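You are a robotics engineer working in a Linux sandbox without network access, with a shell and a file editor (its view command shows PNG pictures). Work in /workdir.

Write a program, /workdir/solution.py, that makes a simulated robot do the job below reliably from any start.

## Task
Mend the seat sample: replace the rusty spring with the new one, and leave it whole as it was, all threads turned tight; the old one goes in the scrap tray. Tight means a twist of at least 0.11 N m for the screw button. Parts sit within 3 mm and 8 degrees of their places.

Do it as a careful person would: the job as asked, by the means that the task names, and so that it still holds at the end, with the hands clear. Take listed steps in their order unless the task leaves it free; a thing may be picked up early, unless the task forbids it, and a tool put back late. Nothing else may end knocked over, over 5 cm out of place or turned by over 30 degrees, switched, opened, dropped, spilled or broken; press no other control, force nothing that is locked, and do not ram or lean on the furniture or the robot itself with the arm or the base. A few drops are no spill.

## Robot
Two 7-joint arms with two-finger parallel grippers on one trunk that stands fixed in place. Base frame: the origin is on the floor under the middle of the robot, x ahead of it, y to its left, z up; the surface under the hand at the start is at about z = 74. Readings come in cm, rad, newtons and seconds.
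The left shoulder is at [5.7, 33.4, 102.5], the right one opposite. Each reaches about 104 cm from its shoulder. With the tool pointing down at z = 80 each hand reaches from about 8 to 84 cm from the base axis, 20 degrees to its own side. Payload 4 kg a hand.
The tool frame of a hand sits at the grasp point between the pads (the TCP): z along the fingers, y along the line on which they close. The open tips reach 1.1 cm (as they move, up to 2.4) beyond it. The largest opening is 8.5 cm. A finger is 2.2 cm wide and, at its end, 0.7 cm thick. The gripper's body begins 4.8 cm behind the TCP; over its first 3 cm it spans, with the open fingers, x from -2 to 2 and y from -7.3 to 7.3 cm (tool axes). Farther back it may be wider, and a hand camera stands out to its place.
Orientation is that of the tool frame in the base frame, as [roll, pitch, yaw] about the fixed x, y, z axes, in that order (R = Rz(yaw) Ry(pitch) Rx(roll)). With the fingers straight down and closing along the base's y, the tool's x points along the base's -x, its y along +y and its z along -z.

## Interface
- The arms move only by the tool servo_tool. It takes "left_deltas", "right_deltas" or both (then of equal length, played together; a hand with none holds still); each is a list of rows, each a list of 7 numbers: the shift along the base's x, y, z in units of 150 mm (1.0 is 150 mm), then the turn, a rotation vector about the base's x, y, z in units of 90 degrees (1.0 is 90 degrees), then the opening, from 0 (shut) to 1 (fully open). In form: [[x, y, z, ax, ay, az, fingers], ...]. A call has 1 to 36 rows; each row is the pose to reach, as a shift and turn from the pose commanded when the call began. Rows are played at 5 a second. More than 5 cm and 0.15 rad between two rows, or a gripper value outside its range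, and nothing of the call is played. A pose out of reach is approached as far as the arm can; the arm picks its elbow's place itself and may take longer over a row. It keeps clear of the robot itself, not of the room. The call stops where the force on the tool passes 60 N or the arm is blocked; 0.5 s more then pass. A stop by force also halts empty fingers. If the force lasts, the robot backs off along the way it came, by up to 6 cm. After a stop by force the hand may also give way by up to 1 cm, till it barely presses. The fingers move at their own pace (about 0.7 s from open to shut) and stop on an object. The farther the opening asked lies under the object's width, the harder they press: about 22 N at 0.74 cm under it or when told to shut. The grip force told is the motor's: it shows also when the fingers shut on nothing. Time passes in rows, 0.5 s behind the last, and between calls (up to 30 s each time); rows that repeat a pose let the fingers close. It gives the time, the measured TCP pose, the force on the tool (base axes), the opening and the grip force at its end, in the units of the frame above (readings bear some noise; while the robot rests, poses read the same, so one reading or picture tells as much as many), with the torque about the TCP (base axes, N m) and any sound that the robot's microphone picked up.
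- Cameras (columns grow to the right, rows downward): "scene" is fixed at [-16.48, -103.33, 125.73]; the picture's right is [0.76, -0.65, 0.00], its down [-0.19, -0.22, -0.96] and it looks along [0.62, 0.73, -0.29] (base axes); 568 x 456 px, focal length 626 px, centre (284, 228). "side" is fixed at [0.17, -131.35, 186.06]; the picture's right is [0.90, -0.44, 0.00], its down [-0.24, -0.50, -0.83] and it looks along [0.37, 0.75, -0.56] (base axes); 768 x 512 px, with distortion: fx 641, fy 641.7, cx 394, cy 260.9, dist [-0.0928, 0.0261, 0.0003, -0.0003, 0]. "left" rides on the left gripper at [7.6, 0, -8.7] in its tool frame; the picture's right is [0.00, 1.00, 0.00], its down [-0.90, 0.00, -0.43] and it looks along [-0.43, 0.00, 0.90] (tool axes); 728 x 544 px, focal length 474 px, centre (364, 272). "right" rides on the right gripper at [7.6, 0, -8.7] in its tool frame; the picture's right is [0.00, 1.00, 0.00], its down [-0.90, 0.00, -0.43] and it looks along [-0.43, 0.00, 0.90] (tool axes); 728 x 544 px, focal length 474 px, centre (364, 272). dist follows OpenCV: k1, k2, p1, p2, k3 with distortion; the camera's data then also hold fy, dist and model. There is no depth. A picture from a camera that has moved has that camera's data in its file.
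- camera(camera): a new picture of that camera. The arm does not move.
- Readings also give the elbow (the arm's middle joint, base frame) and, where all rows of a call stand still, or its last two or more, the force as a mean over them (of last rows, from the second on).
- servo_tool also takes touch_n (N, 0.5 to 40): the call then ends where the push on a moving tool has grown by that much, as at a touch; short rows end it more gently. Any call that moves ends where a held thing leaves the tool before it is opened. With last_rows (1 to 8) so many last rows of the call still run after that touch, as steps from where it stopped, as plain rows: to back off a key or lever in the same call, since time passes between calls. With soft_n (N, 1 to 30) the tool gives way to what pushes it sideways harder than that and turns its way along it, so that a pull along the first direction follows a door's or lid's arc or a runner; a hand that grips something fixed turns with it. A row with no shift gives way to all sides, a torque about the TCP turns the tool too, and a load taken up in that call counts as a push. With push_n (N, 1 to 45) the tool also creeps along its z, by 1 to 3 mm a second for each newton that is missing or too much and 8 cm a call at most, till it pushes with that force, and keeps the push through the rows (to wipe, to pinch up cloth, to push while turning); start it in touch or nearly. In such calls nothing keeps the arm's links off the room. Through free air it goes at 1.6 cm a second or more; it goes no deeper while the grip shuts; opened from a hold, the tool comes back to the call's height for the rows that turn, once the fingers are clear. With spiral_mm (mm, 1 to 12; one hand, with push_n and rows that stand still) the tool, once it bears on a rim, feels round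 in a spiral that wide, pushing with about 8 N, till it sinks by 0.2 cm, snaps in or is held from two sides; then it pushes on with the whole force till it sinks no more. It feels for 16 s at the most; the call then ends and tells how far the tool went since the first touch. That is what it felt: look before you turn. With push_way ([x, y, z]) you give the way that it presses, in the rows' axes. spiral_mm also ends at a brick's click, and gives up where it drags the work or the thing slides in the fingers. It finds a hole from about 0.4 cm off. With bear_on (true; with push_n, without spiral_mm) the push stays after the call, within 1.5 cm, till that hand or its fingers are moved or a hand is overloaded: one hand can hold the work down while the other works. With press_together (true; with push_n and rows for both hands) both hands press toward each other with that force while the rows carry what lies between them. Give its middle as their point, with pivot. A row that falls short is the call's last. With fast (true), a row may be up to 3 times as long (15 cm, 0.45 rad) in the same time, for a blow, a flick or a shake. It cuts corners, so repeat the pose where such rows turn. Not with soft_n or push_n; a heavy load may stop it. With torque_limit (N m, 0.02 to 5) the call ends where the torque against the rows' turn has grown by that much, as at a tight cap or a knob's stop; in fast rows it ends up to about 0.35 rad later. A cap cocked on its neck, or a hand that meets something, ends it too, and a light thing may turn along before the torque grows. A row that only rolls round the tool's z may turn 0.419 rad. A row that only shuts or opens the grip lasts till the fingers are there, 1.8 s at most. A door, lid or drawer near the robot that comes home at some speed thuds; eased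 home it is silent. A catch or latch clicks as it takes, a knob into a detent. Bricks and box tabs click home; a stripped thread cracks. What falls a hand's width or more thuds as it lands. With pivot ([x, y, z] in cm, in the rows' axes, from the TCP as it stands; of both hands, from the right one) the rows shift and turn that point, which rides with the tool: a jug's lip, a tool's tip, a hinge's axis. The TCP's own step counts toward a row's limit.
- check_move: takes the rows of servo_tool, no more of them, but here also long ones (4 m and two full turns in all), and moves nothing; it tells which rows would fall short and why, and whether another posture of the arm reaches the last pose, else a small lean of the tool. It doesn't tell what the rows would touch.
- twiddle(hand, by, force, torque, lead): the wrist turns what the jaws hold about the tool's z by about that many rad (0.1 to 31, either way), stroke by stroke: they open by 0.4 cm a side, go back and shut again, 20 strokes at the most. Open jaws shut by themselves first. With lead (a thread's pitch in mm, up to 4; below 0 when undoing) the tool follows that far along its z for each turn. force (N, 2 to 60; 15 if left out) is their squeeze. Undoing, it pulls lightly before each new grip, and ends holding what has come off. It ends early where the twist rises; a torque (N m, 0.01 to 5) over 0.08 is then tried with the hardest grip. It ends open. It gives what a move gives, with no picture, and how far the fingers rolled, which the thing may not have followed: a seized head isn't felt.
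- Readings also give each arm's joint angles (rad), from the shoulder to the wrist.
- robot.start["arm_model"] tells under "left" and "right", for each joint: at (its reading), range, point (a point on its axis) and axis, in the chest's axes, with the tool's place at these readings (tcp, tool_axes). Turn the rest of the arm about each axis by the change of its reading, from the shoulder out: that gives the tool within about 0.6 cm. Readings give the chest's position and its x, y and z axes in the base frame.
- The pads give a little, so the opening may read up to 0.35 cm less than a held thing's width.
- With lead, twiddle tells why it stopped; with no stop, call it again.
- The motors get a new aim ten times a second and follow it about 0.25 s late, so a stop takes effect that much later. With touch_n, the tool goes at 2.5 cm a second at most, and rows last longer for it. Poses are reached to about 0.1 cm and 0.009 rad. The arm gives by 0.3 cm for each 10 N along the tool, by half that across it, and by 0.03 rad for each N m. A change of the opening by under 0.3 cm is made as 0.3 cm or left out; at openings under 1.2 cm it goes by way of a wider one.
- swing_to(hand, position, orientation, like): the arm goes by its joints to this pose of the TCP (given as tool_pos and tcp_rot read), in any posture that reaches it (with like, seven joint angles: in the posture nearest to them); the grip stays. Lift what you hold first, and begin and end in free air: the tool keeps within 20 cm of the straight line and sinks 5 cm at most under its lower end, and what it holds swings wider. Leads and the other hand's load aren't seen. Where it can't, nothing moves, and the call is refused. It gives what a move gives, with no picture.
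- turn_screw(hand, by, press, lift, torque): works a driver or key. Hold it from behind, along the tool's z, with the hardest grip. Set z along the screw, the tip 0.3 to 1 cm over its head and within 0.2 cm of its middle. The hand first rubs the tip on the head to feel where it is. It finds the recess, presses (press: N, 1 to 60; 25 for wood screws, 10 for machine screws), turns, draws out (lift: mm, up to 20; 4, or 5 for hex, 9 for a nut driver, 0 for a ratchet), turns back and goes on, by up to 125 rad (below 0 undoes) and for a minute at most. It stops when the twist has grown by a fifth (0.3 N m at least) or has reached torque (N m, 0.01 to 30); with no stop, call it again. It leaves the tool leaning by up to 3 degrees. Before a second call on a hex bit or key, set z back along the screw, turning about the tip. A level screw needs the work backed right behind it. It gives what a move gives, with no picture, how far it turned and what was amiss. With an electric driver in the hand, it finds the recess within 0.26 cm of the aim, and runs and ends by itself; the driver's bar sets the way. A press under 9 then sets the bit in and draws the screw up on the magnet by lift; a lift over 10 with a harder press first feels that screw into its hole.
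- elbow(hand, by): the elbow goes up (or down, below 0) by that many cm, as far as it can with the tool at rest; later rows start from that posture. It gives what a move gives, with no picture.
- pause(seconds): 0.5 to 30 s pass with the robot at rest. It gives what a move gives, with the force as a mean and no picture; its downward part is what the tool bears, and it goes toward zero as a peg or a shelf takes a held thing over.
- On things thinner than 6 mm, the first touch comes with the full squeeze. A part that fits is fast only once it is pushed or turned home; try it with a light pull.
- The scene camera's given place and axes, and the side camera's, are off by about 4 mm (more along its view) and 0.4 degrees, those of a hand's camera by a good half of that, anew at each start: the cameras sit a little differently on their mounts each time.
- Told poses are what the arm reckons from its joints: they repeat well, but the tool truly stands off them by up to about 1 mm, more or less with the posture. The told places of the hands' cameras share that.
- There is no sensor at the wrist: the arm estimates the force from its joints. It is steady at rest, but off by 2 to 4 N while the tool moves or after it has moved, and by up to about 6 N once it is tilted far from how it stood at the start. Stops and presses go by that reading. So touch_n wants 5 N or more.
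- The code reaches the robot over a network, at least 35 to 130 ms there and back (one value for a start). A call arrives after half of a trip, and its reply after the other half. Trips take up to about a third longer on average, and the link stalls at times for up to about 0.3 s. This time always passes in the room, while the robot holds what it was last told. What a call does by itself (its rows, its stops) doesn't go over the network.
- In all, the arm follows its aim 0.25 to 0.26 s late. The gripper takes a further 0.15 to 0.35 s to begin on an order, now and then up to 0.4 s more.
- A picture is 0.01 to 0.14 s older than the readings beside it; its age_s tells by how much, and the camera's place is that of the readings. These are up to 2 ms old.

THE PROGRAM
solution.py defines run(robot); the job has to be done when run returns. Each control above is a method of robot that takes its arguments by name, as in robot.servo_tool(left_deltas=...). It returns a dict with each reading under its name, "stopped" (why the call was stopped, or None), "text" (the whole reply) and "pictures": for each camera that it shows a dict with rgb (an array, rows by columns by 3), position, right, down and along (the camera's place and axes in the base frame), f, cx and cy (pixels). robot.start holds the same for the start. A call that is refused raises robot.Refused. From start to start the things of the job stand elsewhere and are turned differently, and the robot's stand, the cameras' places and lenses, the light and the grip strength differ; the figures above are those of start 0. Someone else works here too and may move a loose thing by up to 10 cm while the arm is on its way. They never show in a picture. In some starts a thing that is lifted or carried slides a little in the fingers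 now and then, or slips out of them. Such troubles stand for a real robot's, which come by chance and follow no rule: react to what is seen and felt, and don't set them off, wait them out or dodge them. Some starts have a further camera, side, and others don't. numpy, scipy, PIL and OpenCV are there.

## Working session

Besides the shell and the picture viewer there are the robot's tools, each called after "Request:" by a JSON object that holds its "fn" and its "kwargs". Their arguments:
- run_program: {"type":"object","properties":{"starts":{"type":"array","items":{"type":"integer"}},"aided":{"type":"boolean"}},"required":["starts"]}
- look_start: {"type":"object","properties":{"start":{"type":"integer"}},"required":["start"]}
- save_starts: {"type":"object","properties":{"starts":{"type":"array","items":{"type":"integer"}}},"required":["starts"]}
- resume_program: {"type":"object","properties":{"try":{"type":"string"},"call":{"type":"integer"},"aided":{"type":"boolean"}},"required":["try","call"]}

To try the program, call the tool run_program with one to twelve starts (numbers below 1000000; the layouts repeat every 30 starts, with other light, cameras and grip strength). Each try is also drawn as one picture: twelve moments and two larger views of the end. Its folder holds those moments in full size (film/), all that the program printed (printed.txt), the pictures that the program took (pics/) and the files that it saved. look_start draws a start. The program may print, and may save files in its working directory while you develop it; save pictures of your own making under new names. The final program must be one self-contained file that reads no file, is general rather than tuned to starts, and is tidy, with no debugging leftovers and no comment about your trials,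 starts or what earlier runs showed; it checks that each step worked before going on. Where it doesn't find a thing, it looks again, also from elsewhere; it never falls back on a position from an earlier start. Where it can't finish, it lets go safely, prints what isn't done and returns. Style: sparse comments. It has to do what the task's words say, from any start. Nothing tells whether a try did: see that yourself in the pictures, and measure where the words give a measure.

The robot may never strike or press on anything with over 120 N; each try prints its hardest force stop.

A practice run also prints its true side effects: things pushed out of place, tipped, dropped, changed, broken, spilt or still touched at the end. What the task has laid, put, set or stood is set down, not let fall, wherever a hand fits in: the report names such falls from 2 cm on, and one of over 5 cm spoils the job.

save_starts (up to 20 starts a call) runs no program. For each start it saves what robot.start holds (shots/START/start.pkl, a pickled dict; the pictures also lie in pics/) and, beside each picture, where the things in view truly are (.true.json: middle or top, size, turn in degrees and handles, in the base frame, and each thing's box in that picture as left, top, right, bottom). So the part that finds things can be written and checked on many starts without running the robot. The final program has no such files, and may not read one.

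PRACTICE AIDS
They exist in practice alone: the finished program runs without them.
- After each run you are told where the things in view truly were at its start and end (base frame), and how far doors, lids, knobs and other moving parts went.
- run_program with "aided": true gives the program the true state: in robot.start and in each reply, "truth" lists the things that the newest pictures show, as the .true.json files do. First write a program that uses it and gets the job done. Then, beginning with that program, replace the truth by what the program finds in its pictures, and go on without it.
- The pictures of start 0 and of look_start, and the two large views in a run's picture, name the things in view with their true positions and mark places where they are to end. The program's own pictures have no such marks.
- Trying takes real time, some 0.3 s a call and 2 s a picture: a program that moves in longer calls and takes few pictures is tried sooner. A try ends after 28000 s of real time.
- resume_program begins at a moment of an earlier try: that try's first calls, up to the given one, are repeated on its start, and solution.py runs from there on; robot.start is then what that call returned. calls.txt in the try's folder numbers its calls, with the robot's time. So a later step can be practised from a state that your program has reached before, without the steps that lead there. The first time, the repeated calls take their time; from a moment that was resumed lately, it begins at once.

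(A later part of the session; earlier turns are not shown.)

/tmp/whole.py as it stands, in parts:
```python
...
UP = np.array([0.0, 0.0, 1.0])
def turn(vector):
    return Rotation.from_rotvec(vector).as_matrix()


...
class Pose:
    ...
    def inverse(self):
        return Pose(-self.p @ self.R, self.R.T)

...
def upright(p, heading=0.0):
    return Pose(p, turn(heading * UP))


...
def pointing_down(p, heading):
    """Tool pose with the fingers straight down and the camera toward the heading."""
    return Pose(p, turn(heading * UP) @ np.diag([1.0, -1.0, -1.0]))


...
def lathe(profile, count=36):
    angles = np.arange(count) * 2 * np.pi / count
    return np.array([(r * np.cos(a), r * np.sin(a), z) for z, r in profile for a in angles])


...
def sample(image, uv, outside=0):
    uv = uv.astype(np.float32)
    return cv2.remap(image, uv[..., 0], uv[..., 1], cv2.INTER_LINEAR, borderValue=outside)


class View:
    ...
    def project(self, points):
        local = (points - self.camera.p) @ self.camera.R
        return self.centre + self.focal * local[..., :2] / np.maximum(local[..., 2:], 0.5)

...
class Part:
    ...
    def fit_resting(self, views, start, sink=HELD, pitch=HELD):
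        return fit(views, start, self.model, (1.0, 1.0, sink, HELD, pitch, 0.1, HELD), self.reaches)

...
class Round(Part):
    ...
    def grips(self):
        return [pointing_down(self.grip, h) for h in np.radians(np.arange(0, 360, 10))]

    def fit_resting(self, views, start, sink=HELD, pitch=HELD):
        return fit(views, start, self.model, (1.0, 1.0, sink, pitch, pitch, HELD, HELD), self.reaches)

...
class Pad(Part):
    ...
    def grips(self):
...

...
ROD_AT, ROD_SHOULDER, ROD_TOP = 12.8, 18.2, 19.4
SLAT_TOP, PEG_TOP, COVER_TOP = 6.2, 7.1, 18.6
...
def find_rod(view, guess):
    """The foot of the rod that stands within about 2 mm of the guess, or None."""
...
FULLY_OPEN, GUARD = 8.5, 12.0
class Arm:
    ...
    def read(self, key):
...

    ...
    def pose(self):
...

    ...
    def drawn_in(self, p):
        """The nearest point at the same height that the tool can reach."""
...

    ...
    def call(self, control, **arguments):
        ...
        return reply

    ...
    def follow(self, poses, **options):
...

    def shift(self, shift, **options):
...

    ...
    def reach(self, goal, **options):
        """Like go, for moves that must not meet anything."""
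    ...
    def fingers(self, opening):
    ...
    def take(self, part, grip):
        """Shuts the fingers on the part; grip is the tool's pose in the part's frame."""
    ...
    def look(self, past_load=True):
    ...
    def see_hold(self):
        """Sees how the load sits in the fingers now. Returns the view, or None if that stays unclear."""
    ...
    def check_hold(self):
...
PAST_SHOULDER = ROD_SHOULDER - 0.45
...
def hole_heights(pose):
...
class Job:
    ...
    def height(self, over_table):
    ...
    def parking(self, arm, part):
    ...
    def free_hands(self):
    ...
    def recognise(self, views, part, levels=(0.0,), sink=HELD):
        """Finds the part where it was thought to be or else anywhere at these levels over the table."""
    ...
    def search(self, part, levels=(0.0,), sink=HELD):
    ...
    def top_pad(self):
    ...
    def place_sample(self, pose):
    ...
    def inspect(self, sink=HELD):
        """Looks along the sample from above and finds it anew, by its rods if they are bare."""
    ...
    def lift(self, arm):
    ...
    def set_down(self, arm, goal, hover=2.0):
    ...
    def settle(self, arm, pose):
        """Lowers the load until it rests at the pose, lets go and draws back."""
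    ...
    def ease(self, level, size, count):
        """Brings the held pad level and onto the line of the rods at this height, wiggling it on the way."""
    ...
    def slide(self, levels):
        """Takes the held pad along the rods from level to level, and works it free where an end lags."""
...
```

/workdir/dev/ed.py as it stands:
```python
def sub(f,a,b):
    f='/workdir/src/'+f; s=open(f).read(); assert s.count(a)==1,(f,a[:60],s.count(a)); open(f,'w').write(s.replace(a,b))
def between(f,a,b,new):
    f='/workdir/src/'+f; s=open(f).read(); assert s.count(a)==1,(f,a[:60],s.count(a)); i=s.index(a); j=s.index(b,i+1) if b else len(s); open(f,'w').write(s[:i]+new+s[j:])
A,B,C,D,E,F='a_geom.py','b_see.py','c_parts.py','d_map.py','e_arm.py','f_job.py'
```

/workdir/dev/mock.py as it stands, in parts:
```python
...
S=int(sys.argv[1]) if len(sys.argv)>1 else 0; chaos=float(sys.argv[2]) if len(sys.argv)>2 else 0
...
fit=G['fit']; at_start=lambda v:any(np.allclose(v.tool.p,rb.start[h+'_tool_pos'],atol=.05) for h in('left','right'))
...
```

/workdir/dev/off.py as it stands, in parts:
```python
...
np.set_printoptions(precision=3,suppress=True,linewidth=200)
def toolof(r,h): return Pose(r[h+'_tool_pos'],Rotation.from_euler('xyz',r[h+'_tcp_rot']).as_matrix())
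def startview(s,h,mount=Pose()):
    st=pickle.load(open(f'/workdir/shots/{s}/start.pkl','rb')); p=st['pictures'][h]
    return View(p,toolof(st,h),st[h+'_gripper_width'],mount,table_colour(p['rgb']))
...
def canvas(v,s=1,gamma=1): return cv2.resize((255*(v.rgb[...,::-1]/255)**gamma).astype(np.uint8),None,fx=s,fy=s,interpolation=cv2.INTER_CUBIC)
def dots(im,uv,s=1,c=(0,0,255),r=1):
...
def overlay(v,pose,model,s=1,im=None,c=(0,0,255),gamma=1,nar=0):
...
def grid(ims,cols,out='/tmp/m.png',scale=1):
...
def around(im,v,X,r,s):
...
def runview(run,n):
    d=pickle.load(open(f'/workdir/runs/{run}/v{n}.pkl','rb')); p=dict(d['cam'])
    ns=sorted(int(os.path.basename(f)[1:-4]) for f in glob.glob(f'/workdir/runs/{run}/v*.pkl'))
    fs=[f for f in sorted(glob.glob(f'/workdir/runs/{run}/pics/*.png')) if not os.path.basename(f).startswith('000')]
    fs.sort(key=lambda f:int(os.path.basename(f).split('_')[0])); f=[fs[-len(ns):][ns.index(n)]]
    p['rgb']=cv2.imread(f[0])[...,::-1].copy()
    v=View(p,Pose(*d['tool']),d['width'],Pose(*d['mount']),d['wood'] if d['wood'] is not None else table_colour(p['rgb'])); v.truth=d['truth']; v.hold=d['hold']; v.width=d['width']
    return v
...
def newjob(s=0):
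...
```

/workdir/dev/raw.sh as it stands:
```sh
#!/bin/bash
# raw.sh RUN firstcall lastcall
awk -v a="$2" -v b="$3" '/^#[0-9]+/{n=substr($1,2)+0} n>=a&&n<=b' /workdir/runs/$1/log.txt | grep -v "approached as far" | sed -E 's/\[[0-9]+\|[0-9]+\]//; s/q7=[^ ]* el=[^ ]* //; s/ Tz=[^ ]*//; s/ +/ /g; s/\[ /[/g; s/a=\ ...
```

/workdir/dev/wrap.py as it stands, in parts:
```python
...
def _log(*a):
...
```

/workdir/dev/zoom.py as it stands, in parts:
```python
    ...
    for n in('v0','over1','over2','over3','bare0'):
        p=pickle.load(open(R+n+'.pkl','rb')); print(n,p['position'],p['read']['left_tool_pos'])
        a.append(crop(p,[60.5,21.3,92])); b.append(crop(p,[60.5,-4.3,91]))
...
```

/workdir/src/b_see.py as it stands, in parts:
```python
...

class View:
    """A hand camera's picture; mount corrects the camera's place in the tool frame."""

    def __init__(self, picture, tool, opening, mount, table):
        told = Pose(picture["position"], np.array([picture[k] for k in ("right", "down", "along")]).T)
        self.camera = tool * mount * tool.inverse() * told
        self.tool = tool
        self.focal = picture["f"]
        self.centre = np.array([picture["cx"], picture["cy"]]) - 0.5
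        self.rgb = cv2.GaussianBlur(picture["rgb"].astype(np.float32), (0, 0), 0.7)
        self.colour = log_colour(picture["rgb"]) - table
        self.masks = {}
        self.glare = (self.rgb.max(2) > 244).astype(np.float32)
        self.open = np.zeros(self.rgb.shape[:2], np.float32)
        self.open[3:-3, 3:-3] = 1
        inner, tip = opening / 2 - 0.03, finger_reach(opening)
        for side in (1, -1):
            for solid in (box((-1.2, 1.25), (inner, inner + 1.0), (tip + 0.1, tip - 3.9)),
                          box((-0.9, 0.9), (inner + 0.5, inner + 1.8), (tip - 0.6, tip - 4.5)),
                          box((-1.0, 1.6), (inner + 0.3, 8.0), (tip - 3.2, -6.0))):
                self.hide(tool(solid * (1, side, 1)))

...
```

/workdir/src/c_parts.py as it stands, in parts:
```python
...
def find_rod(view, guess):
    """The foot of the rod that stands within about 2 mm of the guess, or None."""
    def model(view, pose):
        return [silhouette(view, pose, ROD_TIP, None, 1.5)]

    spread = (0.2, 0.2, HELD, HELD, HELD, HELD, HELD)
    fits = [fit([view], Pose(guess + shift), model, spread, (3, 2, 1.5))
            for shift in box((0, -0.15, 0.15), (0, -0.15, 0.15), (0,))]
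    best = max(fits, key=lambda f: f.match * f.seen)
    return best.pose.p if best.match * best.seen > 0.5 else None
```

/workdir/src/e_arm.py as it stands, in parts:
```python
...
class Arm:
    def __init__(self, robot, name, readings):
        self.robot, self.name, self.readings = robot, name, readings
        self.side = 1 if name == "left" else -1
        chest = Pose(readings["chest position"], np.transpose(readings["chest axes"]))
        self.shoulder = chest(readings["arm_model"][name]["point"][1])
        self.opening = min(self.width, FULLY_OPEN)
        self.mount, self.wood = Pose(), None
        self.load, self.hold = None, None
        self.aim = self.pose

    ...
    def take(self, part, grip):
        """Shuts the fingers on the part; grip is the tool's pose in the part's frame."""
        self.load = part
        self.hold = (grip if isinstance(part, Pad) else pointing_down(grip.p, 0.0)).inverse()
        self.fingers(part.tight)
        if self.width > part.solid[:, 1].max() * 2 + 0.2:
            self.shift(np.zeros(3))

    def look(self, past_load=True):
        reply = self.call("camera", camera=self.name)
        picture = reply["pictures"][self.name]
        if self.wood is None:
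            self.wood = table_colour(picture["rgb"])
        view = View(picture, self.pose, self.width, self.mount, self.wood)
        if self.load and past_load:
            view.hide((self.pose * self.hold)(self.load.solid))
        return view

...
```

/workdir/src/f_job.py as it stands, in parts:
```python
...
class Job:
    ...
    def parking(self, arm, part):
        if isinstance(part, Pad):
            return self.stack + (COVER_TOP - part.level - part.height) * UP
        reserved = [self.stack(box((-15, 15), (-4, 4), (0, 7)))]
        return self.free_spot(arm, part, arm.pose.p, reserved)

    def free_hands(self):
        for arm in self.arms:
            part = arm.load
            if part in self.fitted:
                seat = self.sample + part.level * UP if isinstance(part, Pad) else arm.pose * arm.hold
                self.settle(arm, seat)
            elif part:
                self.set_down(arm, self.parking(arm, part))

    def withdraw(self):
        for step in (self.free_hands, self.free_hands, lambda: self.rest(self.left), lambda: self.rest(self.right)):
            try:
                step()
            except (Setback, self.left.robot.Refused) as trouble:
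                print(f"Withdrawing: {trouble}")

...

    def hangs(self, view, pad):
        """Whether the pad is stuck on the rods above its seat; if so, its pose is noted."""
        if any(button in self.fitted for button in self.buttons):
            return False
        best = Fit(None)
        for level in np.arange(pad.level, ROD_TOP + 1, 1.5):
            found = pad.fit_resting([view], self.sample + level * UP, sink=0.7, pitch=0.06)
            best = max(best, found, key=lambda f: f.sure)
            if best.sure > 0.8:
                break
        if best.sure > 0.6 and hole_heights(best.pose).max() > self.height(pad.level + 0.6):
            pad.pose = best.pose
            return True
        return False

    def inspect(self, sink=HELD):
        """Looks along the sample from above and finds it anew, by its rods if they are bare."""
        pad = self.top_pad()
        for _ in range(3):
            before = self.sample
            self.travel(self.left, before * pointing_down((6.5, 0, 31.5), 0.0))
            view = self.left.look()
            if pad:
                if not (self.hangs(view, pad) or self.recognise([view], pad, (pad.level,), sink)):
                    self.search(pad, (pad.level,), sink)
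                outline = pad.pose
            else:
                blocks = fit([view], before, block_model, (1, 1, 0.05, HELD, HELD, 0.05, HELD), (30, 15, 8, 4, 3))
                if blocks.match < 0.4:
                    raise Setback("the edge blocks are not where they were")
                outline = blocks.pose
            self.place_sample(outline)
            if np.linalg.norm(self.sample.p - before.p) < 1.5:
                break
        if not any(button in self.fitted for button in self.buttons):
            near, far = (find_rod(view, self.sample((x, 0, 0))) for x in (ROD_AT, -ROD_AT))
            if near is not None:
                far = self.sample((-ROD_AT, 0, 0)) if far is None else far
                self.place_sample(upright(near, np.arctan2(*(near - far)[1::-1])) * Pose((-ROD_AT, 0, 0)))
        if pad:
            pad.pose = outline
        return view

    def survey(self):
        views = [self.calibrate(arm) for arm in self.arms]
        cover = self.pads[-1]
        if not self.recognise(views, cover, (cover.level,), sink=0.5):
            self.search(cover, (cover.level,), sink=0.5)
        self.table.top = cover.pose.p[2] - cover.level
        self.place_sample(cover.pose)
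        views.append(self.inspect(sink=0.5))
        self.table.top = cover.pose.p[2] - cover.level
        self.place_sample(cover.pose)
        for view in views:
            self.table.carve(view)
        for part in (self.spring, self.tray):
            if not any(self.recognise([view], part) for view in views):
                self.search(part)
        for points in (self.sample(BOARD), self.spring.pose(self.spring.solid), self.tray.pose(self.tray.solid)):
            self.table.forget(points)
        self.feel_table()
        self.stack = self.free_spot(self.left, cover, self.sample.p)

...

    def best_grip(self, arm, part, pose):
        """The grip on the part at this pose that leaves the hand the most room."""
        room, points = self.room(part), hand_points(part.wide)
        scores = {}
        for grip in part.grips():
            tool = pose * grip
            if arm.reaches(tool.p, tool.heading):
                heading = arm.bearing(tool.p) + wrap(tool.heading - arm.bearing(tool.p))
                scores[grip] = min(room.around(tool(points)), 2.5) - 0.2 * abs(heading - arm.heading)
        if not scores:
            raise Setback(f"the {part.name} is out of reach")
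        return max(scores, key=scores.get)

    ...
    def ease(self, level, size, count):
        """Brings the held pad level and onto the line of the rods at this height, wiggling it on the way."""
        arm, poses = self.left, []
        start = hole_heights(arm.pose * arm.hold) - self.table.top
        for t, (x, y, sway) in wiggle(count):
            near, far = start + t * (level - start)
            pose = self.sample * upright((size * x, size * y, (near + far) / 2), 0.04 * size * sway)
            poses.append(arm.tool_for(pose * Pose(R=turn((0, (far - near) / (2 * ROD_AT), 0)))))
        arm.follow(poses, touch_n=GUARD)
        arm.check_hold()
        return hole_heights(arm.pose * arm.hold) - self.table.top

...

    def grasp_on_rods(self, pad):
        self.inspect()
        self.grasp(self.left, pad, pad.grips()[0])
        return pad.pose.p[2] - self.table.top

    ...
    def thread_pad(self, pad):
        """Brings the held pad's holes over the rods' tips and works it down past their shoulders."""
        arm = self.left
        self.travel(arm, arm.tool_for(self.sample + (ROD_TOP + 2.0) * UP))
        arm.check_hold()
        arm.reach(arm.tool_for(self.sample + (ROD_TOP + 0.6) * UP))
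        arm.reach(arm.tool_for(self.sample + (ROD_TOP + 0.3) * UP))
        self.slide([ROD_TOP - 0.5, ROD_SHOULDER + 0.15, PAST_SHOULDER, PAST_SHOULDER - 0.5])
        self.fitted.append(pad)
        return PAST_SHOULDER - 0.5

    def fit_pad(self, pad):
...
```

```bash
cd /workdir; for s in 3 6 9 10 13 17 24 0; do echo "== $s"; awk '/^==== step/{s=$3} /^#[0-9]+/{n=substr($1,2)+0; last=$0} /CHANGED/{ if (last !~ /touch_n.: 12/ || last !~ /o=4.9/) {sub(/.*\] [lr] /,"",last); sub(/ a=.*o=/," o=",last); sub(/ h=.*w=/," w=",last); print s,n,$0,"<-",last}}' runs/019_start$s/log.txt | sed -E 's/ +/ /g; s/ CHANGED//; s/ foam pad| pad//' | cut -c1-150 | head -9; done
```

```text
== 3
6 323 H felt [0.15 0.1 2.6 ] tilt 0 <- n=4 d=[-0.02 -0.01 -0.49] o=4.9 {'touch_n': 6} -> [60.4 8.46 89.4 ] w=4.95 gf=0.3 
11 592 H soft [-0.64 0.02 2.49] tilt 17 <- n=2 d=[0. 0. 4.11] o=4.9 -> [60.57 8.65 99.43] w=4.76 gf=16.3 
11 593 H soft [ 1.76 3.51 23.36] tilt 163 <- n=5 d=[11.3 12.84 0.01] o=4.9 -> [66.93 15.97 99.43] w=4.91 gf=0.1 STOP
== 6
4 216 H soft [0.1 0.09 1.94] tilt 3 <- n=1 d=[-0.01 -0.04 0.11] o=4.9 {'touch_n': 6} -> [65.41 18.51 92.24] w=5.05 gf=1.1 
== 9
2 190 H screw button [0.18 0.04 1.48] tilt 6 <- n=4 d=[ 0.2 -0.2 -1.59] o=2.2 {'touch_n': 12.0} -> [52.19 33.73 76.94] w=3.15 gf=32.8 
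9 700 H felt [-0.06 -0.01 2.65] tilt 1 <- n=5 d=[10.79 10.83 0.01] o=4.9 -> [71.21 19.11 99.41] w=5.03 gf=3.6 
9 751 H felt [-0. -0.05 2.1 ] tilt 3 <- #751 pic left
9 845 H felt [-0.04 0.04 1.91] tilt 4 <- n=5 d=[10.86 10.98 0.01] o=4.9 -> [71.26 19.15 99.38] w=5.03 gf=4.2 
9 850 H felt [-0.01 0. 1.87] tilt 0 <- n=4 d=[-0.02 0.01 -0.51] o=4.9 {'touch_n': 6} -> [73.91 18.78 81.76] w=5.03 gf=4.1 
== 10
4 249 H soft [-0.07 0.02 1.77] tilt 0 <- n=4 d=[-0.02 -0.01 -0.5 ] o=4.9 {'touch_n': 6} -> [65.38 8.31 91.86] w=4.95 gf=1.5 
== 13
9 386 H felt [ 0.01 -0.1 19.68] tilt 0 <- n=5 d=[-0.01 -0.01 16.01] o=4.9 -> [69.03 17.03 99.48] w=4.97 gf=0.0 
9 387 H felt [ 8.45 13.39 19.68] tilt 0 <- n=5 d=[-13.44 -8.6 -0.01] o=4.9 -> [55.56 8.48 99.42] w=4.97 gf=0.1 
9 388 H felt [ 8.52 13.5 17.83] tilt 0 <- n=1 d=[ 0.01 -0.02 -1.74] o=4.9 -> [55.59 8.4 97.66] w=4.97 gf=0.1 
9 390 H felt [ 8.46 13.52 19.56] tilt 0 <- n=1 d=[ 0.01 -0.01 1.76] o=4.9 -> [55.56 8.43 99.36] w=4.97 gf=0.0 
9 391 H felt [ 0.06 0.14 19.65] tilt 0 <- n=5 d=[13.42 8.59 0.03] o=4.9 -> [68.97 16.94 99.45] w=4.97 gf=0.0 
9 392 H felt [ 0.06 -0.01 3.69] tilt 0 <- n=5 d=[ 0.01 0.02 -15.95] o=4.9 -> [69.02 16.94 83.49] w=4.97 gf=0.1 
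9 395 H felt [0. 0.02 2.66] tilt 0 <- n=4 d=[ 0. 0. -0.5] o=4.9 {'touch_n': 6} -> [68.98 17. 82.46] w=4.97 gf=0.8 
13 669 H screw button [0.17 0.05 1.76] tilt 7 <- n=4 d=[-6.62 9.6 -0. ] o=2.2 -> [44.96 30.85 99.45] w=3.07 gf=32.5 
== 17
== 24
== 0
10 573 H firm [-0.15 -0.06 1.67] tilt 7 <- n=2 d=[-0.01 0.03 5.18] o=4.9 -> [60.65 8.62 99.47] w=5.04 gf=2.0 
10 649 H firm [0.1 0.02 1.9 ] tilt 11 <- n=2 d=[0. 0. 4.16] o=4.9 -> [60.48 8.43 99.48] w=5.0 gf=2.0 
10 651 H firm [ 0.15 -0.02 1.96] tilt 7 <- n=5 d=[ 0.02 -0.04 -17.47] o=4.9 -> [47.03 8.79 81.92] w=5.0 gf=2.4 
```

```bash
cd /workdir; dev/sl.sh 019_start6 12 12 | cut -c1-330;  grep -E "inspect \[" runs/019_start6/log.txt | cut -c14-40 | tail -3| tr '\n' ';'; echo; for s in 6 24; do n=$(awk '/^#[0-9]+/{n=substr($1,2)+0} /PRINT.*scrap/{print n; exit}' runs/019_start$s/log.txt); dev/raw.sh 019_start$s $((n-3)) $n; done; n=$(awk '/^#[0-9]+/{n=substr($1,2)+0} /PRINT.*felt pad is not in/{print n; exit}' runs/019_start6/log.txt); dev/raw.sh 019_start6 $((n-3)) $n; dev/raw.sh 019_start13 383 386;  n=$(awk '/^#[0-9]+/{n=substr($1,2)+0} /PRINT.*pad is not in/{print n; exit}' runs/019_start17/log.txt); dev/raw.sh 019_start17 $((n-1)) $n
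```

```text
step 12 put back the cover pad at call 535: 18.9(.0,-.1 s-.1 p-0) 18.4(-.1,-.0 s-.0 p-0) 17.8~(.5,.6 s-.1 p-0) 17.8~(.5,.6 s-.1 p-0) 17.8~(.5,.6 s-.1 p-0) 17.8~(.5,.6 s-.5 p-1) !e cover pad sticks on the rods
    18.9(.6,.7 s-.1 p-0) 18.9~(.5,.7 s-.1 p-0) 18.9~(-1.2,-1.2 s-.1 p-0) 18.4(-.3,-.3 s-.1 p-0) 18.4~(.1,.1 s-.1 p-0) 17.8~(.5,.6 s-.1 p-0) 17.8~(.5,.6 s-.1 p-0) 17.8~(.5,.6 s-.1 p-0) 17.8~(.5,.6 s-.3 p-0) !e cover pad sticks on the rods
    18.9(-.0,.0 s-.0 p-1) 18.4(.1,.2 s-.1 p-1) 17.8~(.5,.6 s-.1 p-1) 17.8~(.5,.6 s-.1 p-1) 17.8~(.5,.5 s-.1 p-1) 17.8~(.4,.5 s-.4 p-1) !e cover pad sticks on the rods
    18.9(.6,.7 s-.1 p-0) 18.9~(.6,.6 s-.1 p-0) 18.9~(-1.1,-1.1 s-.1 p-0) 18.4(-.2,-.3 s-.1 p-0) 18.4~(-.1,.2 s-.1 p-1) 17.8~(.5,.6 s-.1 p-0) 17.8~(.5,.6 s-.1 p-0) 17.8~(.5,.6 s-.1 p-0) 17.8~(.5,.6 s-.3 p-1) !e cover pad sticks on the rods
    18.9(-.1,-.0 s.1 p-0) 18.4(.1,.0 s.1 p-0) 17.8~(-.0,.0 s.1 p-0) 17.2(-.0,-.0 s.0 p-0)
[65.46 18.37 73.97] h=89.97;[65.49 18.58 73.97] h=90.00;[65.47 18.5  73.97] h=90.08;
#340 l n=13 d=[-0.04 -0.08 -0. ] a=[-0. 0. -1.57] o=6.8 -> [65.42 21.02 99.52] h=-0.35 F=[2.5, -1.8, 0.4] w=6.99 gf=0.0 
#341 l n=3 d=[0.01 0.01 -8.67] o=6.8 -> [65.46 20.99 90.85] h=-0.35 F=[0.9, -1.2, 1.6] w=6.99 gf=0.0 
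#342 l n=14 d=[-0. 0.02 -6.86] o=6.8 {t12.0} -> [65.47 21.02 87.86] h=-0.35 F=[1.1, -1.6, 2.9] w=6.8 gf=0.1 STOP
 ~ stopped in row 9 (left hand): the force on the tool changed by as much as was asked
#343 l n=8 d=[-0.01 0.05 -3.89] o=6.8 {t12.0} -> [65.51 21.08 87.66] h=-0.35 F=[1.7, -0.4, 0.5] w=7.71 gf=0.1 STOP
 ~ stopped in row 4 (left hand): the force on the tool changed by as much as was asked
PRINT Trying to scrap the rusty spring: the left hand met something on its way
#474 l elbow {'by': 30} -> [60.66 11.2 99.42] h=0.35 F=[0.8, 0.0, -2.3] w=7.0 gf=0.0 
#475 l n=3 d=[-0.01 -0.01 -8.64] o=6.8 -> [60.69 11.23 90.83] h=0.35 F=[1.4, 2.1, -1.4] w=7.0 gf=0.0 
#476 l n=14 d=[-0.02 -0.01 -6.86] o=6.8 {t12.0} -> [60.63 11.12 87.88] h=0.35 F=[0.7, 0.4, 0.7] w=6.75 gf=0.5 STOP
 ~ stopped in row 9 (left hand): the force on the tool changed by as much as was asked
#477 l n=8 d=[0. 0.07 -3.92] o=6.8 {t12.0} -> [60.58 11.17 87.88] h=0.35 F=[1.1, 0.3, 0.1] w=6.72 gf=0.5 STOP
 ~ stopped in row 3 (left hand): the force on the tool changed by as much as was asked
PRINT Trying to scrap the rusty spring: the left hand met something on its way
 fit_between felt [52. 19.08 79.17] h=90.01 tilt=0.00 moved=[-0.05 -0. -0. ] m=1.00
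#412 l n=1 d=[-0.03 -0. 0.01] o=7.0 -> [52.08 19.07 81.49] h=1.57 F=[2.2, -1.0, 1.2] w=7.14 gf=0.1 
#413 l n=1 d=[0. 0. 0.] o=4.9 -> [52.02 19.06 81.54] h=1.57 F=[1.9, -1.6, 0.4] w=5.32 gf=0.5 STOP
 ~ stopped in row 1 (left hand): the held thing left the tool
 H felt [0.14 -0.03 1.74] tilt 0 
#414 l n=5 d=[0. 0. 2.] o=4.9 {t12.0} -> [52.07 19.06 83.53] h=1.57 F=[2.1, -1.9, -1.9] w=4.86 gf=0.1 STOP
 ~ stopped in row 5 (left hand): the held thing left the tool
 H felt [0.24 0.12 3.73] tilt 0 CHANGED
PRINT Trying to put back the felt: the felt is not in the hand
#383 l n=1 d=[0. 0. 0.] o=4.9 -> [69.02 17.03 81.42] h=1.58 F=[1.3, -2.3, 0.0] w=5.07 gf=3.3 STOP
 ~ stopped in row 1 (left hand): the held thing left the tool
 H felt [-0.03 -0.02 1.62] tilt 0 
#384 l n=5 d=[0. 0. 2.] o=4.9 {t12.0} -> [69. 17.02 83.48] h=1.58 F=[0.3, -1.7, -1.0] w=4.97 gf=0.0 STOP
 ~ stopped in row 5 (left hand): the held thing left the tool
 H felt [-0.01 -0.01 3.68] tilt 0 CHANGED
#385 l n=1 d=[0.02 0.01 -0.06] o=4.9 {t12.0} -> [69.01 17.02 83.46] h=1.58 F=[0.4, -1.8, -1.0] w=4.97 gf=0.0 
#386 l n=5 d=[-0.01 -0.01 16.01] o=4.9 -> [69.03 17.03 99.48] h=1.58 F=[1.5, -2.2, -2.0] w=4.97 gf=0.0 
 H felt [0.01 -0.1 19.68] tilt 0 CHANGED
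 T soft (60.5, 8.5, 93.2) -90.0 0 92.3
 fit_held soft hold=[0. 0.11 2.46] rot=[0. 0.02 -0.05] world=[60.64 8.51 92.29] h=89.95 tilt=0.31 m=0.98 s=0.30
 ease soft to 18.35 size 0.0 lag [0.08 -0.06] slip 0.11 pitch 0.0 gf 1.9
#483 l n=36 d=[-0.01 0.02 -0.63] o=4.9 {t12.0} -> [60.45 8.63 94.42] h=1.57 F=[-0.3, 0.1, -0.7] w=4.87 gf=0.1 STOP
 ~ stopped in row 18 (left hand): the held thing left the tool
 H soft [-0.15 0.05 4.42] tilt 0 CHANGED
PRINT Trying to put back the soft: the soft is not in the hand
```

```bash
cd /workdir
python3 - <<'E'
exec(open('/workdir/dev/ed.py').read())
between(B,'''class View:''','''        self.tool = tool''','''class View:
    """A hand camera's picture; mount is the camera's pose in the tool frame."""

    def __init__(self, picture, tool, opening, mount, table):
        self.camera = tool * mount
''')
sub(E,'self.mount, self.wood = Pose(), None','self.mount, self.wood = None, None')
sub(E,'''        if self.wood is None:
''','''        if self.mount is None:
            axes = np.transpose([picture[key] for key in ("right", "down", "along")])
            self.mount = self.pose.inverse() * Pose(picture["position"], axes)
''')
s=open('/workdir/dev/off.py').read()
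s=s.replace("def toolof(","""_View=View
def View(p,tool,w,mount,wood):
    if np.linalg.norm(mount.p)<2: mount=mount*tool.inverse()*Pose(p['position'],np.transpose([p[k] for k in('right','down','along')]))
    return _View(p,tool,w,mount,wood)
def toolof(""")
s=s.replace("    v=View(p,Pose(*d['tool']),d['width'],Pose(*d['mount']),","""    M=Pose(*d['mount']) if d['mount'] else Pose()
    if d['mount'] and np.linalg.norm(M.p)<2:
        for k in ns:
            e=pickle.load(open(f'/workdir/runs/{run}/v{k}.pkl','rb'))
            if e['hand']==d['hand']: M=M*Pose(*e['tool']).inverse()*Pose(e['cam']['position'],np.transpose([e['cam'][k] for k in('right','down','along')])); break
    v=View(p,Pose(*d['tool']),d['width'],M,""")
s+='''
import re
def logged(run,pat):
    """(picture number, step, line) of log lines that match"""
    n=st=None
    for l in open(f'/workdir/runs/{run}/log.txt'):
        m=re.match(r'#(\\d+) pic',l)
        if m: n=int(m[1])
        if l.startswith('==== step'): st=int(l.split()[2])
        if re.search(pat,l): yield n,st,l
def vec(l,k=0): return np.array(re.findall(r'\\[(.*?)\\]',l)[k].split(),float)
def posed(l): return upright(vec(l),np.radians(float(re.search(r'h=(\\S+)',l)[1])))
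'''
open('/workdir/dev/off.py','w').write(s)
E
cat > /tmp/t.py <<'E'
exec(open('dev/off.py').read())
ims=[]
for s in (6,13,24):
    run=f'019_start{s}'; job=newjob(s)
    for k,pad in enumerate(job.pads):
        n,st,l=[x for x in logged(run,'fit_resting '+pad.name) if x[1]==9+k][0]
        v=runview(run,n); f=pad.fit_resting([v],posed(l)); im=overlay(v,f.pose,pad.model,3)
        dots(im,v.project(f.pose(lathe([(pad.height,.35)],12)+(12.8,0,0))),3)
        ims.append(around(im,v,f.pose((13.2,0,pad.height)),130,3))
grid(ims,4)
E
python3 /tmp/t.py
```

```text
(no output)
```

View /tmp/m.png

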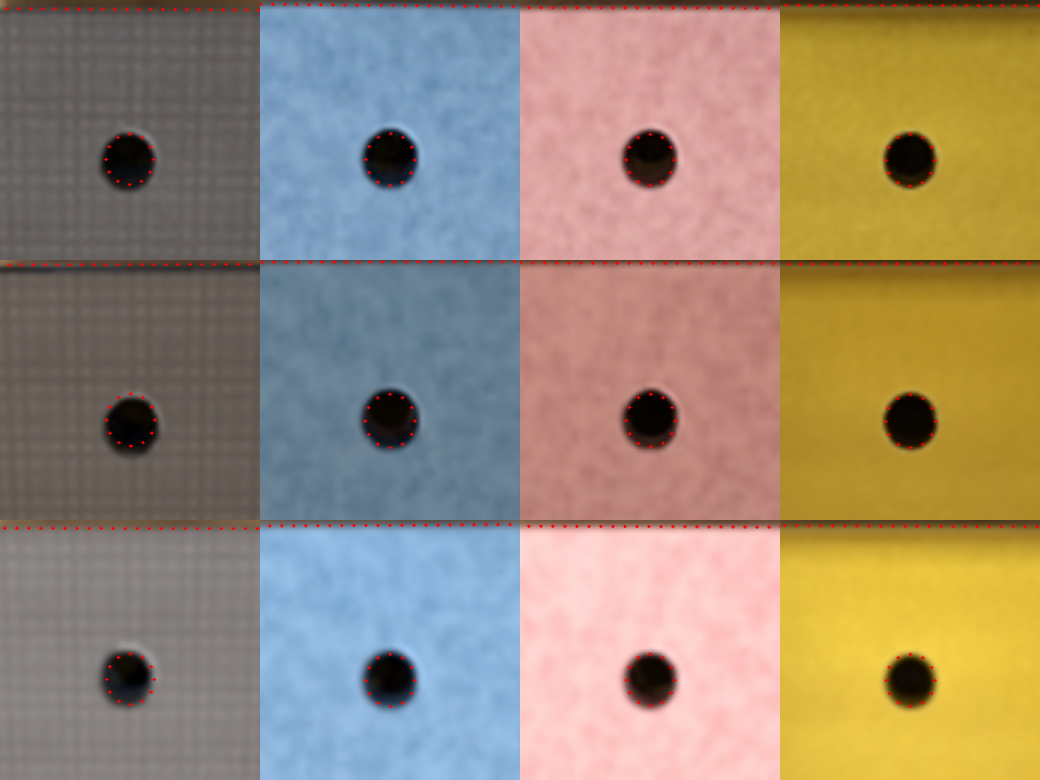

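```bash
cd /workdir; W=150 V='^#[0-9]+ pic|hangs' dev/raw.sh 019_start6 530 552 | grep -vE "T (spring|edge|seat|felt|firm)" | cut -c1-140 | head -40
```

```text
#530 l n=3 d=[0.03 -0. -0.34] a=[0.01 0. 0. ] o=4.9 {t6} -> [65.52 18.4 91.75] h=1.59 F=[0.5, -0.8, 0.5] w=5.05 gf=1.6 
#531 l n=1 d=[0. 0. 0.] o=7.0 -> [65.52 18.39 91.74] h=1.59 F=[0.4, -0.8, 0.9] w=6.99 gf=0.0 
#532 l n=1 d=[0. 0. 2.6] o=7.0 -> [65.52 18.38 94.3 ] h=1.59 F=[2.8, -0.9, 0.6] w=6.99 gf=0.1 
#533 l n=2 d=[0. 0. 5.15] o=7.0 -> [65.55 18.43 99.49] h=1.59 F=[2.4, -1.8, -1.0] w=6.99 gf=0.1 
#534 l n=3 d=[-0.06 6.48 5.99] a=[-0. 0. -0.02] o=7.0 -> [65.5 24.83 105.48] h=1.57 F=[0.6, -2.3, -0.3] w=6.99 gf=0.0 
 fit_resting soft [65.45 18.45 89.14] h=90.16 tilt=0.74 moved=[-0.01 0.08 -0.03] m=0.98/0.96 s=1.00
 fit_resting soft [65.46 18.43 89.17] h=90.23 tilt=0.00 moved=[-0. 0.06 0. ] m=0.91/0.75 s=1.00
 fit_resting soft [65.46 18.43 89.17] h=90.23 tilt=0.00 moved=[-0.04 0.43 0. ] m=0.91/0.75 s=1.00
 fit_resting soft [65.45 21.68 89.17] h=90.22 tilt=0.00 moved=[-0.05 -0.32 0. ] m=0.88/0.29 s=0.83
 fit_resting soft [65.48 14.53 89.17] h=90.23 tilt=0.00 moved=[-0.02 0.53 0. ] m=0.74/0.18 s=0.93
 fit_resting soft [65.43 26.21 89.17] h=90.20 tilt=0.00 moved=[-0.07 0.21 0. ] m=0.87/0.24 s=0.71
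 find_rod [65.49 31.38 73.97] moved=[0.08 0.14 -0. ]
 find_rod [65.49 5.61 73.97] moved=[-0.02 -0.02 -0. ]
 inspect [65.49 18.58 73.97] h=90.00 tilt=0.00
==== step 12 put back the cover at call 535
#536 l n=5 d=[-13.41 1.15 -6. ] o=7.0 -> [51.98 25.99 99.46] h=1.57 F=[3.6, -3.1, 0.5] w=6.99 gf=0.0 
#537 l n=4 d=[0.03 0. -10.65] o=7.0 -> [52.03 26.02 88.77] h=1.57 F=[2.5, -1.5, 2.2] w=6.99 gf=0.1 
 fit_resting cover [52.04 18.98 73.97] h=89.88 tilt=0.00 moved=[-0.02 -0.03 0. ] m=1.00/0.98 s=1.00
#539 l n=4 d=[-0.03 0.01 10.66] o=7.0 -> [52.04 26.04 99.51] h=1.57 F=[3.4, -2.0, -1.3] w=6.99 gf=0.0 
#540 l n=3 d=[0. -7.05 -0.01] o=7.0 -> [52.07 18.93 99.37] h=1.57 F=[2.6, -0.6, 0.6] w=6.99 gf=0.1 
#541 l n=6 d=[-0.01 0.01 -20.32] o=7.0 -> [52.04 18.99 79.11] h=1.57 F=[1.1, -1.6, 1.8] w=6.99 gf=0.0 
#542 l n=6 d=[-0. -0. -2.8] o=7.0 {t12.0} -> [52.06 18.97 76.32] h=1.57 F=[1.1, -1.2, 0.3] w=6.99 gf=0.2 
 fit_between cover [51.97 18.98 73.97] h=89.87 tilt=0.00 moved=[-0.07 0. 0. ] m=0.99
#544 l n=1 d=[-0.08 0. -0. ] o=7.0 -> [51.96 19.01 76.32] h=1.57 F=[1.9, -1.8, 1.0] w=6.99 gf=0.0 
#545 l n=1 d=[0. 0. 0.] o=4.9 -> [51.96 19.02 76.35] h=1.57 F=[1.7, -2.2, 1.3] w=5.47 gf=17.4 
 H cover [0.08 -0.06 1.45] tilt 0 
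#546 l n=5 d=[0. 0. 2.] o=4.9 {t12.0} -> [52.03 18.97 78.34] h=1.57 F=[2.2, -1.1, -2.0] w=5.47 gf=17.2 
#547 l n=7 d=[0.05 -0.02 21.14] o=4.9 -> [51.97 18.98 99.55] h=1.57 F=[1.9, -1.1, -1.4] w=5.47 gf=17.5 
#548 l n=4 d=[13.48 -0.4 -0.03] o=4.9 -> [65.58 18.58 99.47] h=1.57 F=[0.5, -1.1, 0.1] w=5.47 gf=17.6 
#549 l n=1 d=[-0.03 -0. -1.75] o=4.9 -> [65.5 18.51 97.7 ] h=1.57 F=[1.3, -1.4, -1.3] w=5.47 gf=17.7 
 T cover (65.5, 18.6, 96.2) -90.0 0 95.3
 fit_held cover hold=[-0. -0.05 2.3 ] rot=[0. -0.16 0.06] world=[65.45 18.51 95.4 ] h=89.84 tilt=0.18 m=0.97 s=0.29
#551 l n=1 d=[0.05 0.02 -1.45] o=4.9 -> [65.54 18.54 96.25] h=1.57 F=[0.3, -1.7, 1.3] w=5.47 gf=17.6 
#552 l n=1 d=[-0. 0.01 -0.3 ] o=4.9 -> [65.52 18.57 95.89] h=1.57 F=[2.0, -0.9, 2.1] w=5.47 gf=17.6 
```

```bash
cd /workdir; cat > /tmp/t.py <<'E'
exec(open('dev/off.py').read())
ims=[]
for s in (6,0,24):
    run=f'019_start{s}'; job=newjob(s); seen=set()
    L=list(logged(run,r'find_rod \['))
    for n,st,l in L:
        if st in seen or st not in(3,4,5,6,7): continue
        seen.add(st); v=runview(run,n); g=vec(l); im=canvas(v,5)
        dots(im,v.project(g+lathe([(19.2,.45)],4)),5)
        ims.append(around(im,v,g+(0,0,19),100,5))
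grid(ims,5)
E
python3 /tmp/t.py
```

```text
(no output)
```

View /tmp/m.png

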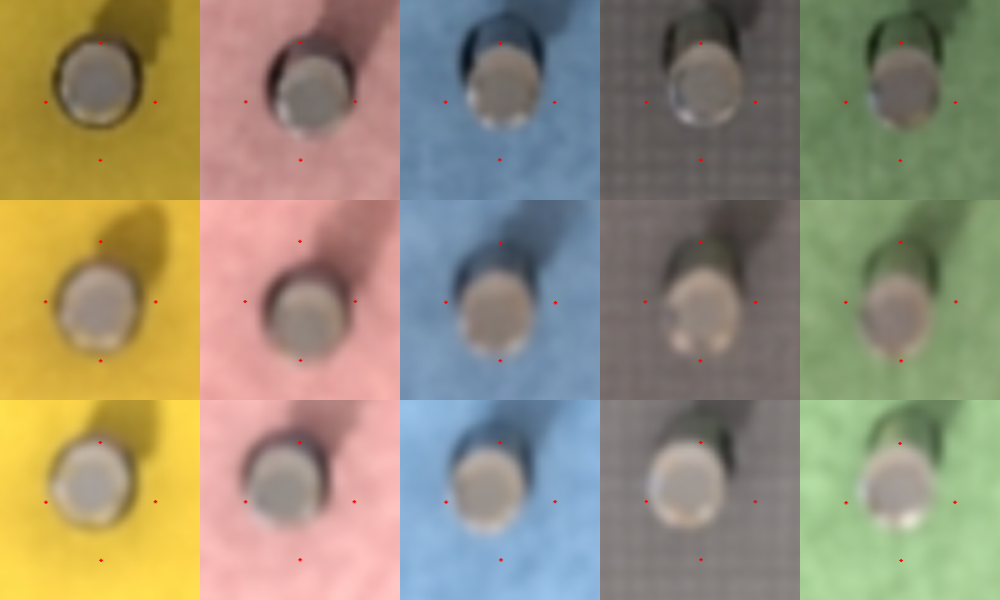

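```bash
cd /workdir; python3 - <<'E'
exec(open('/workdir/dev/ed.py').read())
between(F,'''        if not any(button in self.fitted for button in self.buttons):
            near, far''','''        if pad:
            pad.pose = outline''','''        if not any(button in self.fitted for button in self.buttons):
            self.sight_rods()
''')
sub(F,'''    def survey(self):''','''    def sight_rods(self):
        """Places the sample by a close look at each of its bare rods."""
        arm, feet = self.left, []
        arm.fingers(max(arm.opening, self.pads[0].wide))
        for end in (1, -1):
            tool = self.sample * pointing_down((end * (ROD_AT - 4.2), 0, ROD_TOP + 1.4), 0.0)
            arm.reach(Pose(arm.drawn_in(tool.p), tool.R))
            guess = self.sample((end * ROD_AT, 0, 0))
            foot = find_rod(arm.look(), guess)
            feet.append(guess if foot is None else foot)
        self.place_sample(upright(feet[0], np.arctan2(*(feet[0] - feet[1])[1::-1])) * Pose((-ROD_AT, 0, 0)))

    def survey(self):''')
sub(E,'''        if self.width > part.solid[:, 1].max() * 2 + 0.2:
            self.shift(np.zeros(3))
''','''        if isinstance(part, Pad):
            self.call("pause", seconds=0.5)
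            self.shift(np.zeros(3))
''')
sub(F,'''        scores = {}
        for grip in part.grips():
''','''        if self.in_row(pose):
            return pose.inverse() * pointing_down(pose(part.grip), self.sample.heading)
        scores = {}
        for grip in part.grips():
''')
sub(F,'''    def best_grip(self, arm, part, pose):''','''    def in_row(self, pose):
        return (np.abs(self.sample.inverse()(pose.p) - SLAT_TOP * UP) < (10, 1, 1.5)).all()

    def best_grip(self, arm, part, pose):''')
sub(F,'''        self.slide([ROD_TOP - 0.5, ROD_SHOULDER + 0.15, PAST_SHOULDER, PAST_SHOULDER - 0.5])
        self.fitted.append(pad)
        return''','''        self.fitted.append(pad)
        self.slide([ROD_TOP - 0.5, ROD_SHOULDER + 0.15, PAST_SHOULDER, PAST_SHOULDER - 0.5])
        return''')
between(F,'''    def free_hands(self):''','''    def withdraw''','''    def free_hands(self):
        for arm in self.arms:
            part = arm.load
            if part in self.fitted:
                pose = arm.pose * arm.hold
                if not isinstance(part, Pad):
                    self.settle(arm, pose)
                elif hole_heights(pose).max() < self.height(ROD_SHOULDER - 0.3):
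                    self.settle(arm, self.sample + part.level * UP)
                else:
                    self.draw_off(part)
            if arm.load:
                self.set_down(arm, self.parking(arm, part))

''')
sub(F,'''    def grasp_on_rods(self, pad):''','''    def draw_off(self, pad):
        """Lifts the pad off the rods' tips, levelling it first."""
        for level in (ROD_SHOULDER + 0.4, ROD_TOP + 0.5):
            if hole_heights(self.left.pose * self.left.hold).min() < self.height(level):
                self.ease(level, 0.05, 8)
        self.lift(self.left)

    def grasp_on_rods(self, pad):''')
sub(F,'''        arm.follow(poses, touch_n=GUARD)
        arm.check_hold()
''','''        arm.follow(poses, touch_n=GUARD)
        arm.see_hold()
''')
sub(F,'''                if not (self.hangs(view, pad) or self.recognise([view], pad, (pad.level,), sink)):
                    self.search(pad, (pad.level,), sink)
''','''                if not (self.hangs(view, pad) or self.recognise([view], pad, (pad.level,), sink)):
                    self.search_top(pad, sink)
''')
sub(F,'''    def hangs(self, view, pad):''','''    def search_top(self, pad, sink):
        try:
            self.search(pad, (pad.level,), sink)
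        except Setback:
            if not any(button in self.fitted for button in self.buttons):
                self.fitted.remove(pad)
                pad.pose = None
            raise

    def hangs(self, view, pad):''')
sub(C,'''    fits = [fit([view], Pose(guess + shift), model, spread, (3, 2, 1.5))''','''    fits = [fit([view], Pose(guess + shift), model, spread, (5, 3, 2))''')
E
cat > dev/x2.py <<'E'

_sight=Job.sight_rods
def _feel(job,x,heading,pitch):
    arm=job.left; S=job.sample; T=S*Pose((x,0,ROD_TOP-.7),turn((0,pitch,0)))*pointing_down((0,0,1.6),heading)
    arm.fingers(3.0); arm.reach(T+2.5*UP,heading=T.heading); arm.reach(T); arm.fingers(0.); arm.shift(np.zeros(3))
    a=arm.pose((0,0,1.6)); arm.shift(np.zeros(3)); b=arm.pose((0,0,1.6)); arm.fingers(3.0); arm.reach(T+2.5*UP)
    return (a+b)/2
def _s(job):
    _sight(job); arm=job.left; S=job.sample
    if job.top_pad() is job.pads[-1]: return
    far=_feel(job,-ROD_AT,0,.25); near=_feel(job,ROD_AT,0,0); I=S.inverse(); job.nfeel=getattr(job,'nfeel',0)+1
    x=I(_feel(job,ROD_AT,-np.pi/2,0))[0]-ROD_AT if job.nfeel in(1,4) else None
    if x is not None: job.xb=x
    _log('FEEL sample',S.p,round(S.heading,4),'near y %.3f far y %.3f'%(I(near)[1],I(far)[1]),'x',x,'pts',near,far)
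    yn,yf=I(near)[1],I(far)[1]
    job.place_sample(S*upright((x or 0,(yn+yf)/2,0),(yn-yf)/25.6)); arm.fingers(7.0)
Job.sight_rods=_s
_init=Job.__init__
def _i(self,robot):
    _init(self,robot); k=round(robot.start['left_tool_pos'][0],2)
    for p in self.pads[:3]: p.tight=TIGHTS.get(k,4.7)
    _log('TIGHT',self.pads[0].tight)
Job.__init__=_i
E
python3 - <<'E'
import pickle
T={0:4.7,3:4.5,6:4.7,9:4.7,13:4.5,17:4.9}
open('/workdir/dev/x2.py','a').write('TIGHTS='+repr({round(pickle.load(open(f'/workdir/shots/{s}/start.pkl','rb'))['left_tool_pos'][0],2):t for s,t in T.items()})+'\n')
E
tail -1 dev/x2.py; EXP=dev/x2.py python3 dev/build.py dev 13; python3 dev/mock.py 0 2>&1 | tail -5; python3 dev/mock.py 6 0.1 1 2>&1 | tail -15;python3 dev/mock.py 10 2>&1 | tail -5
```

```text
TIGHTS={40.21: 4.7, 40.75: 4.5, 34.45: 4.7, 41.1: 4.7, 38.13: 4.5, 39.88: 4.9}
1511 lines
mock done 901 764
Trying to take off the left button: the left button is not in the hand
Trying to take off the firm foam pad: the firm foam pad is not between the fingers
Trying to put back the cover pad: the cover pad is not in the hand
mock done 967 838
mock: beyond reach left [65.5 -4.  94.3]
mock: beyond reach left [65.5 -4.  94.3]
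mock: beyond reach left [65.5 -4.  94.3]
mock: beyond reach left [65.5 -4.  96.8]
mock done 841 766
```

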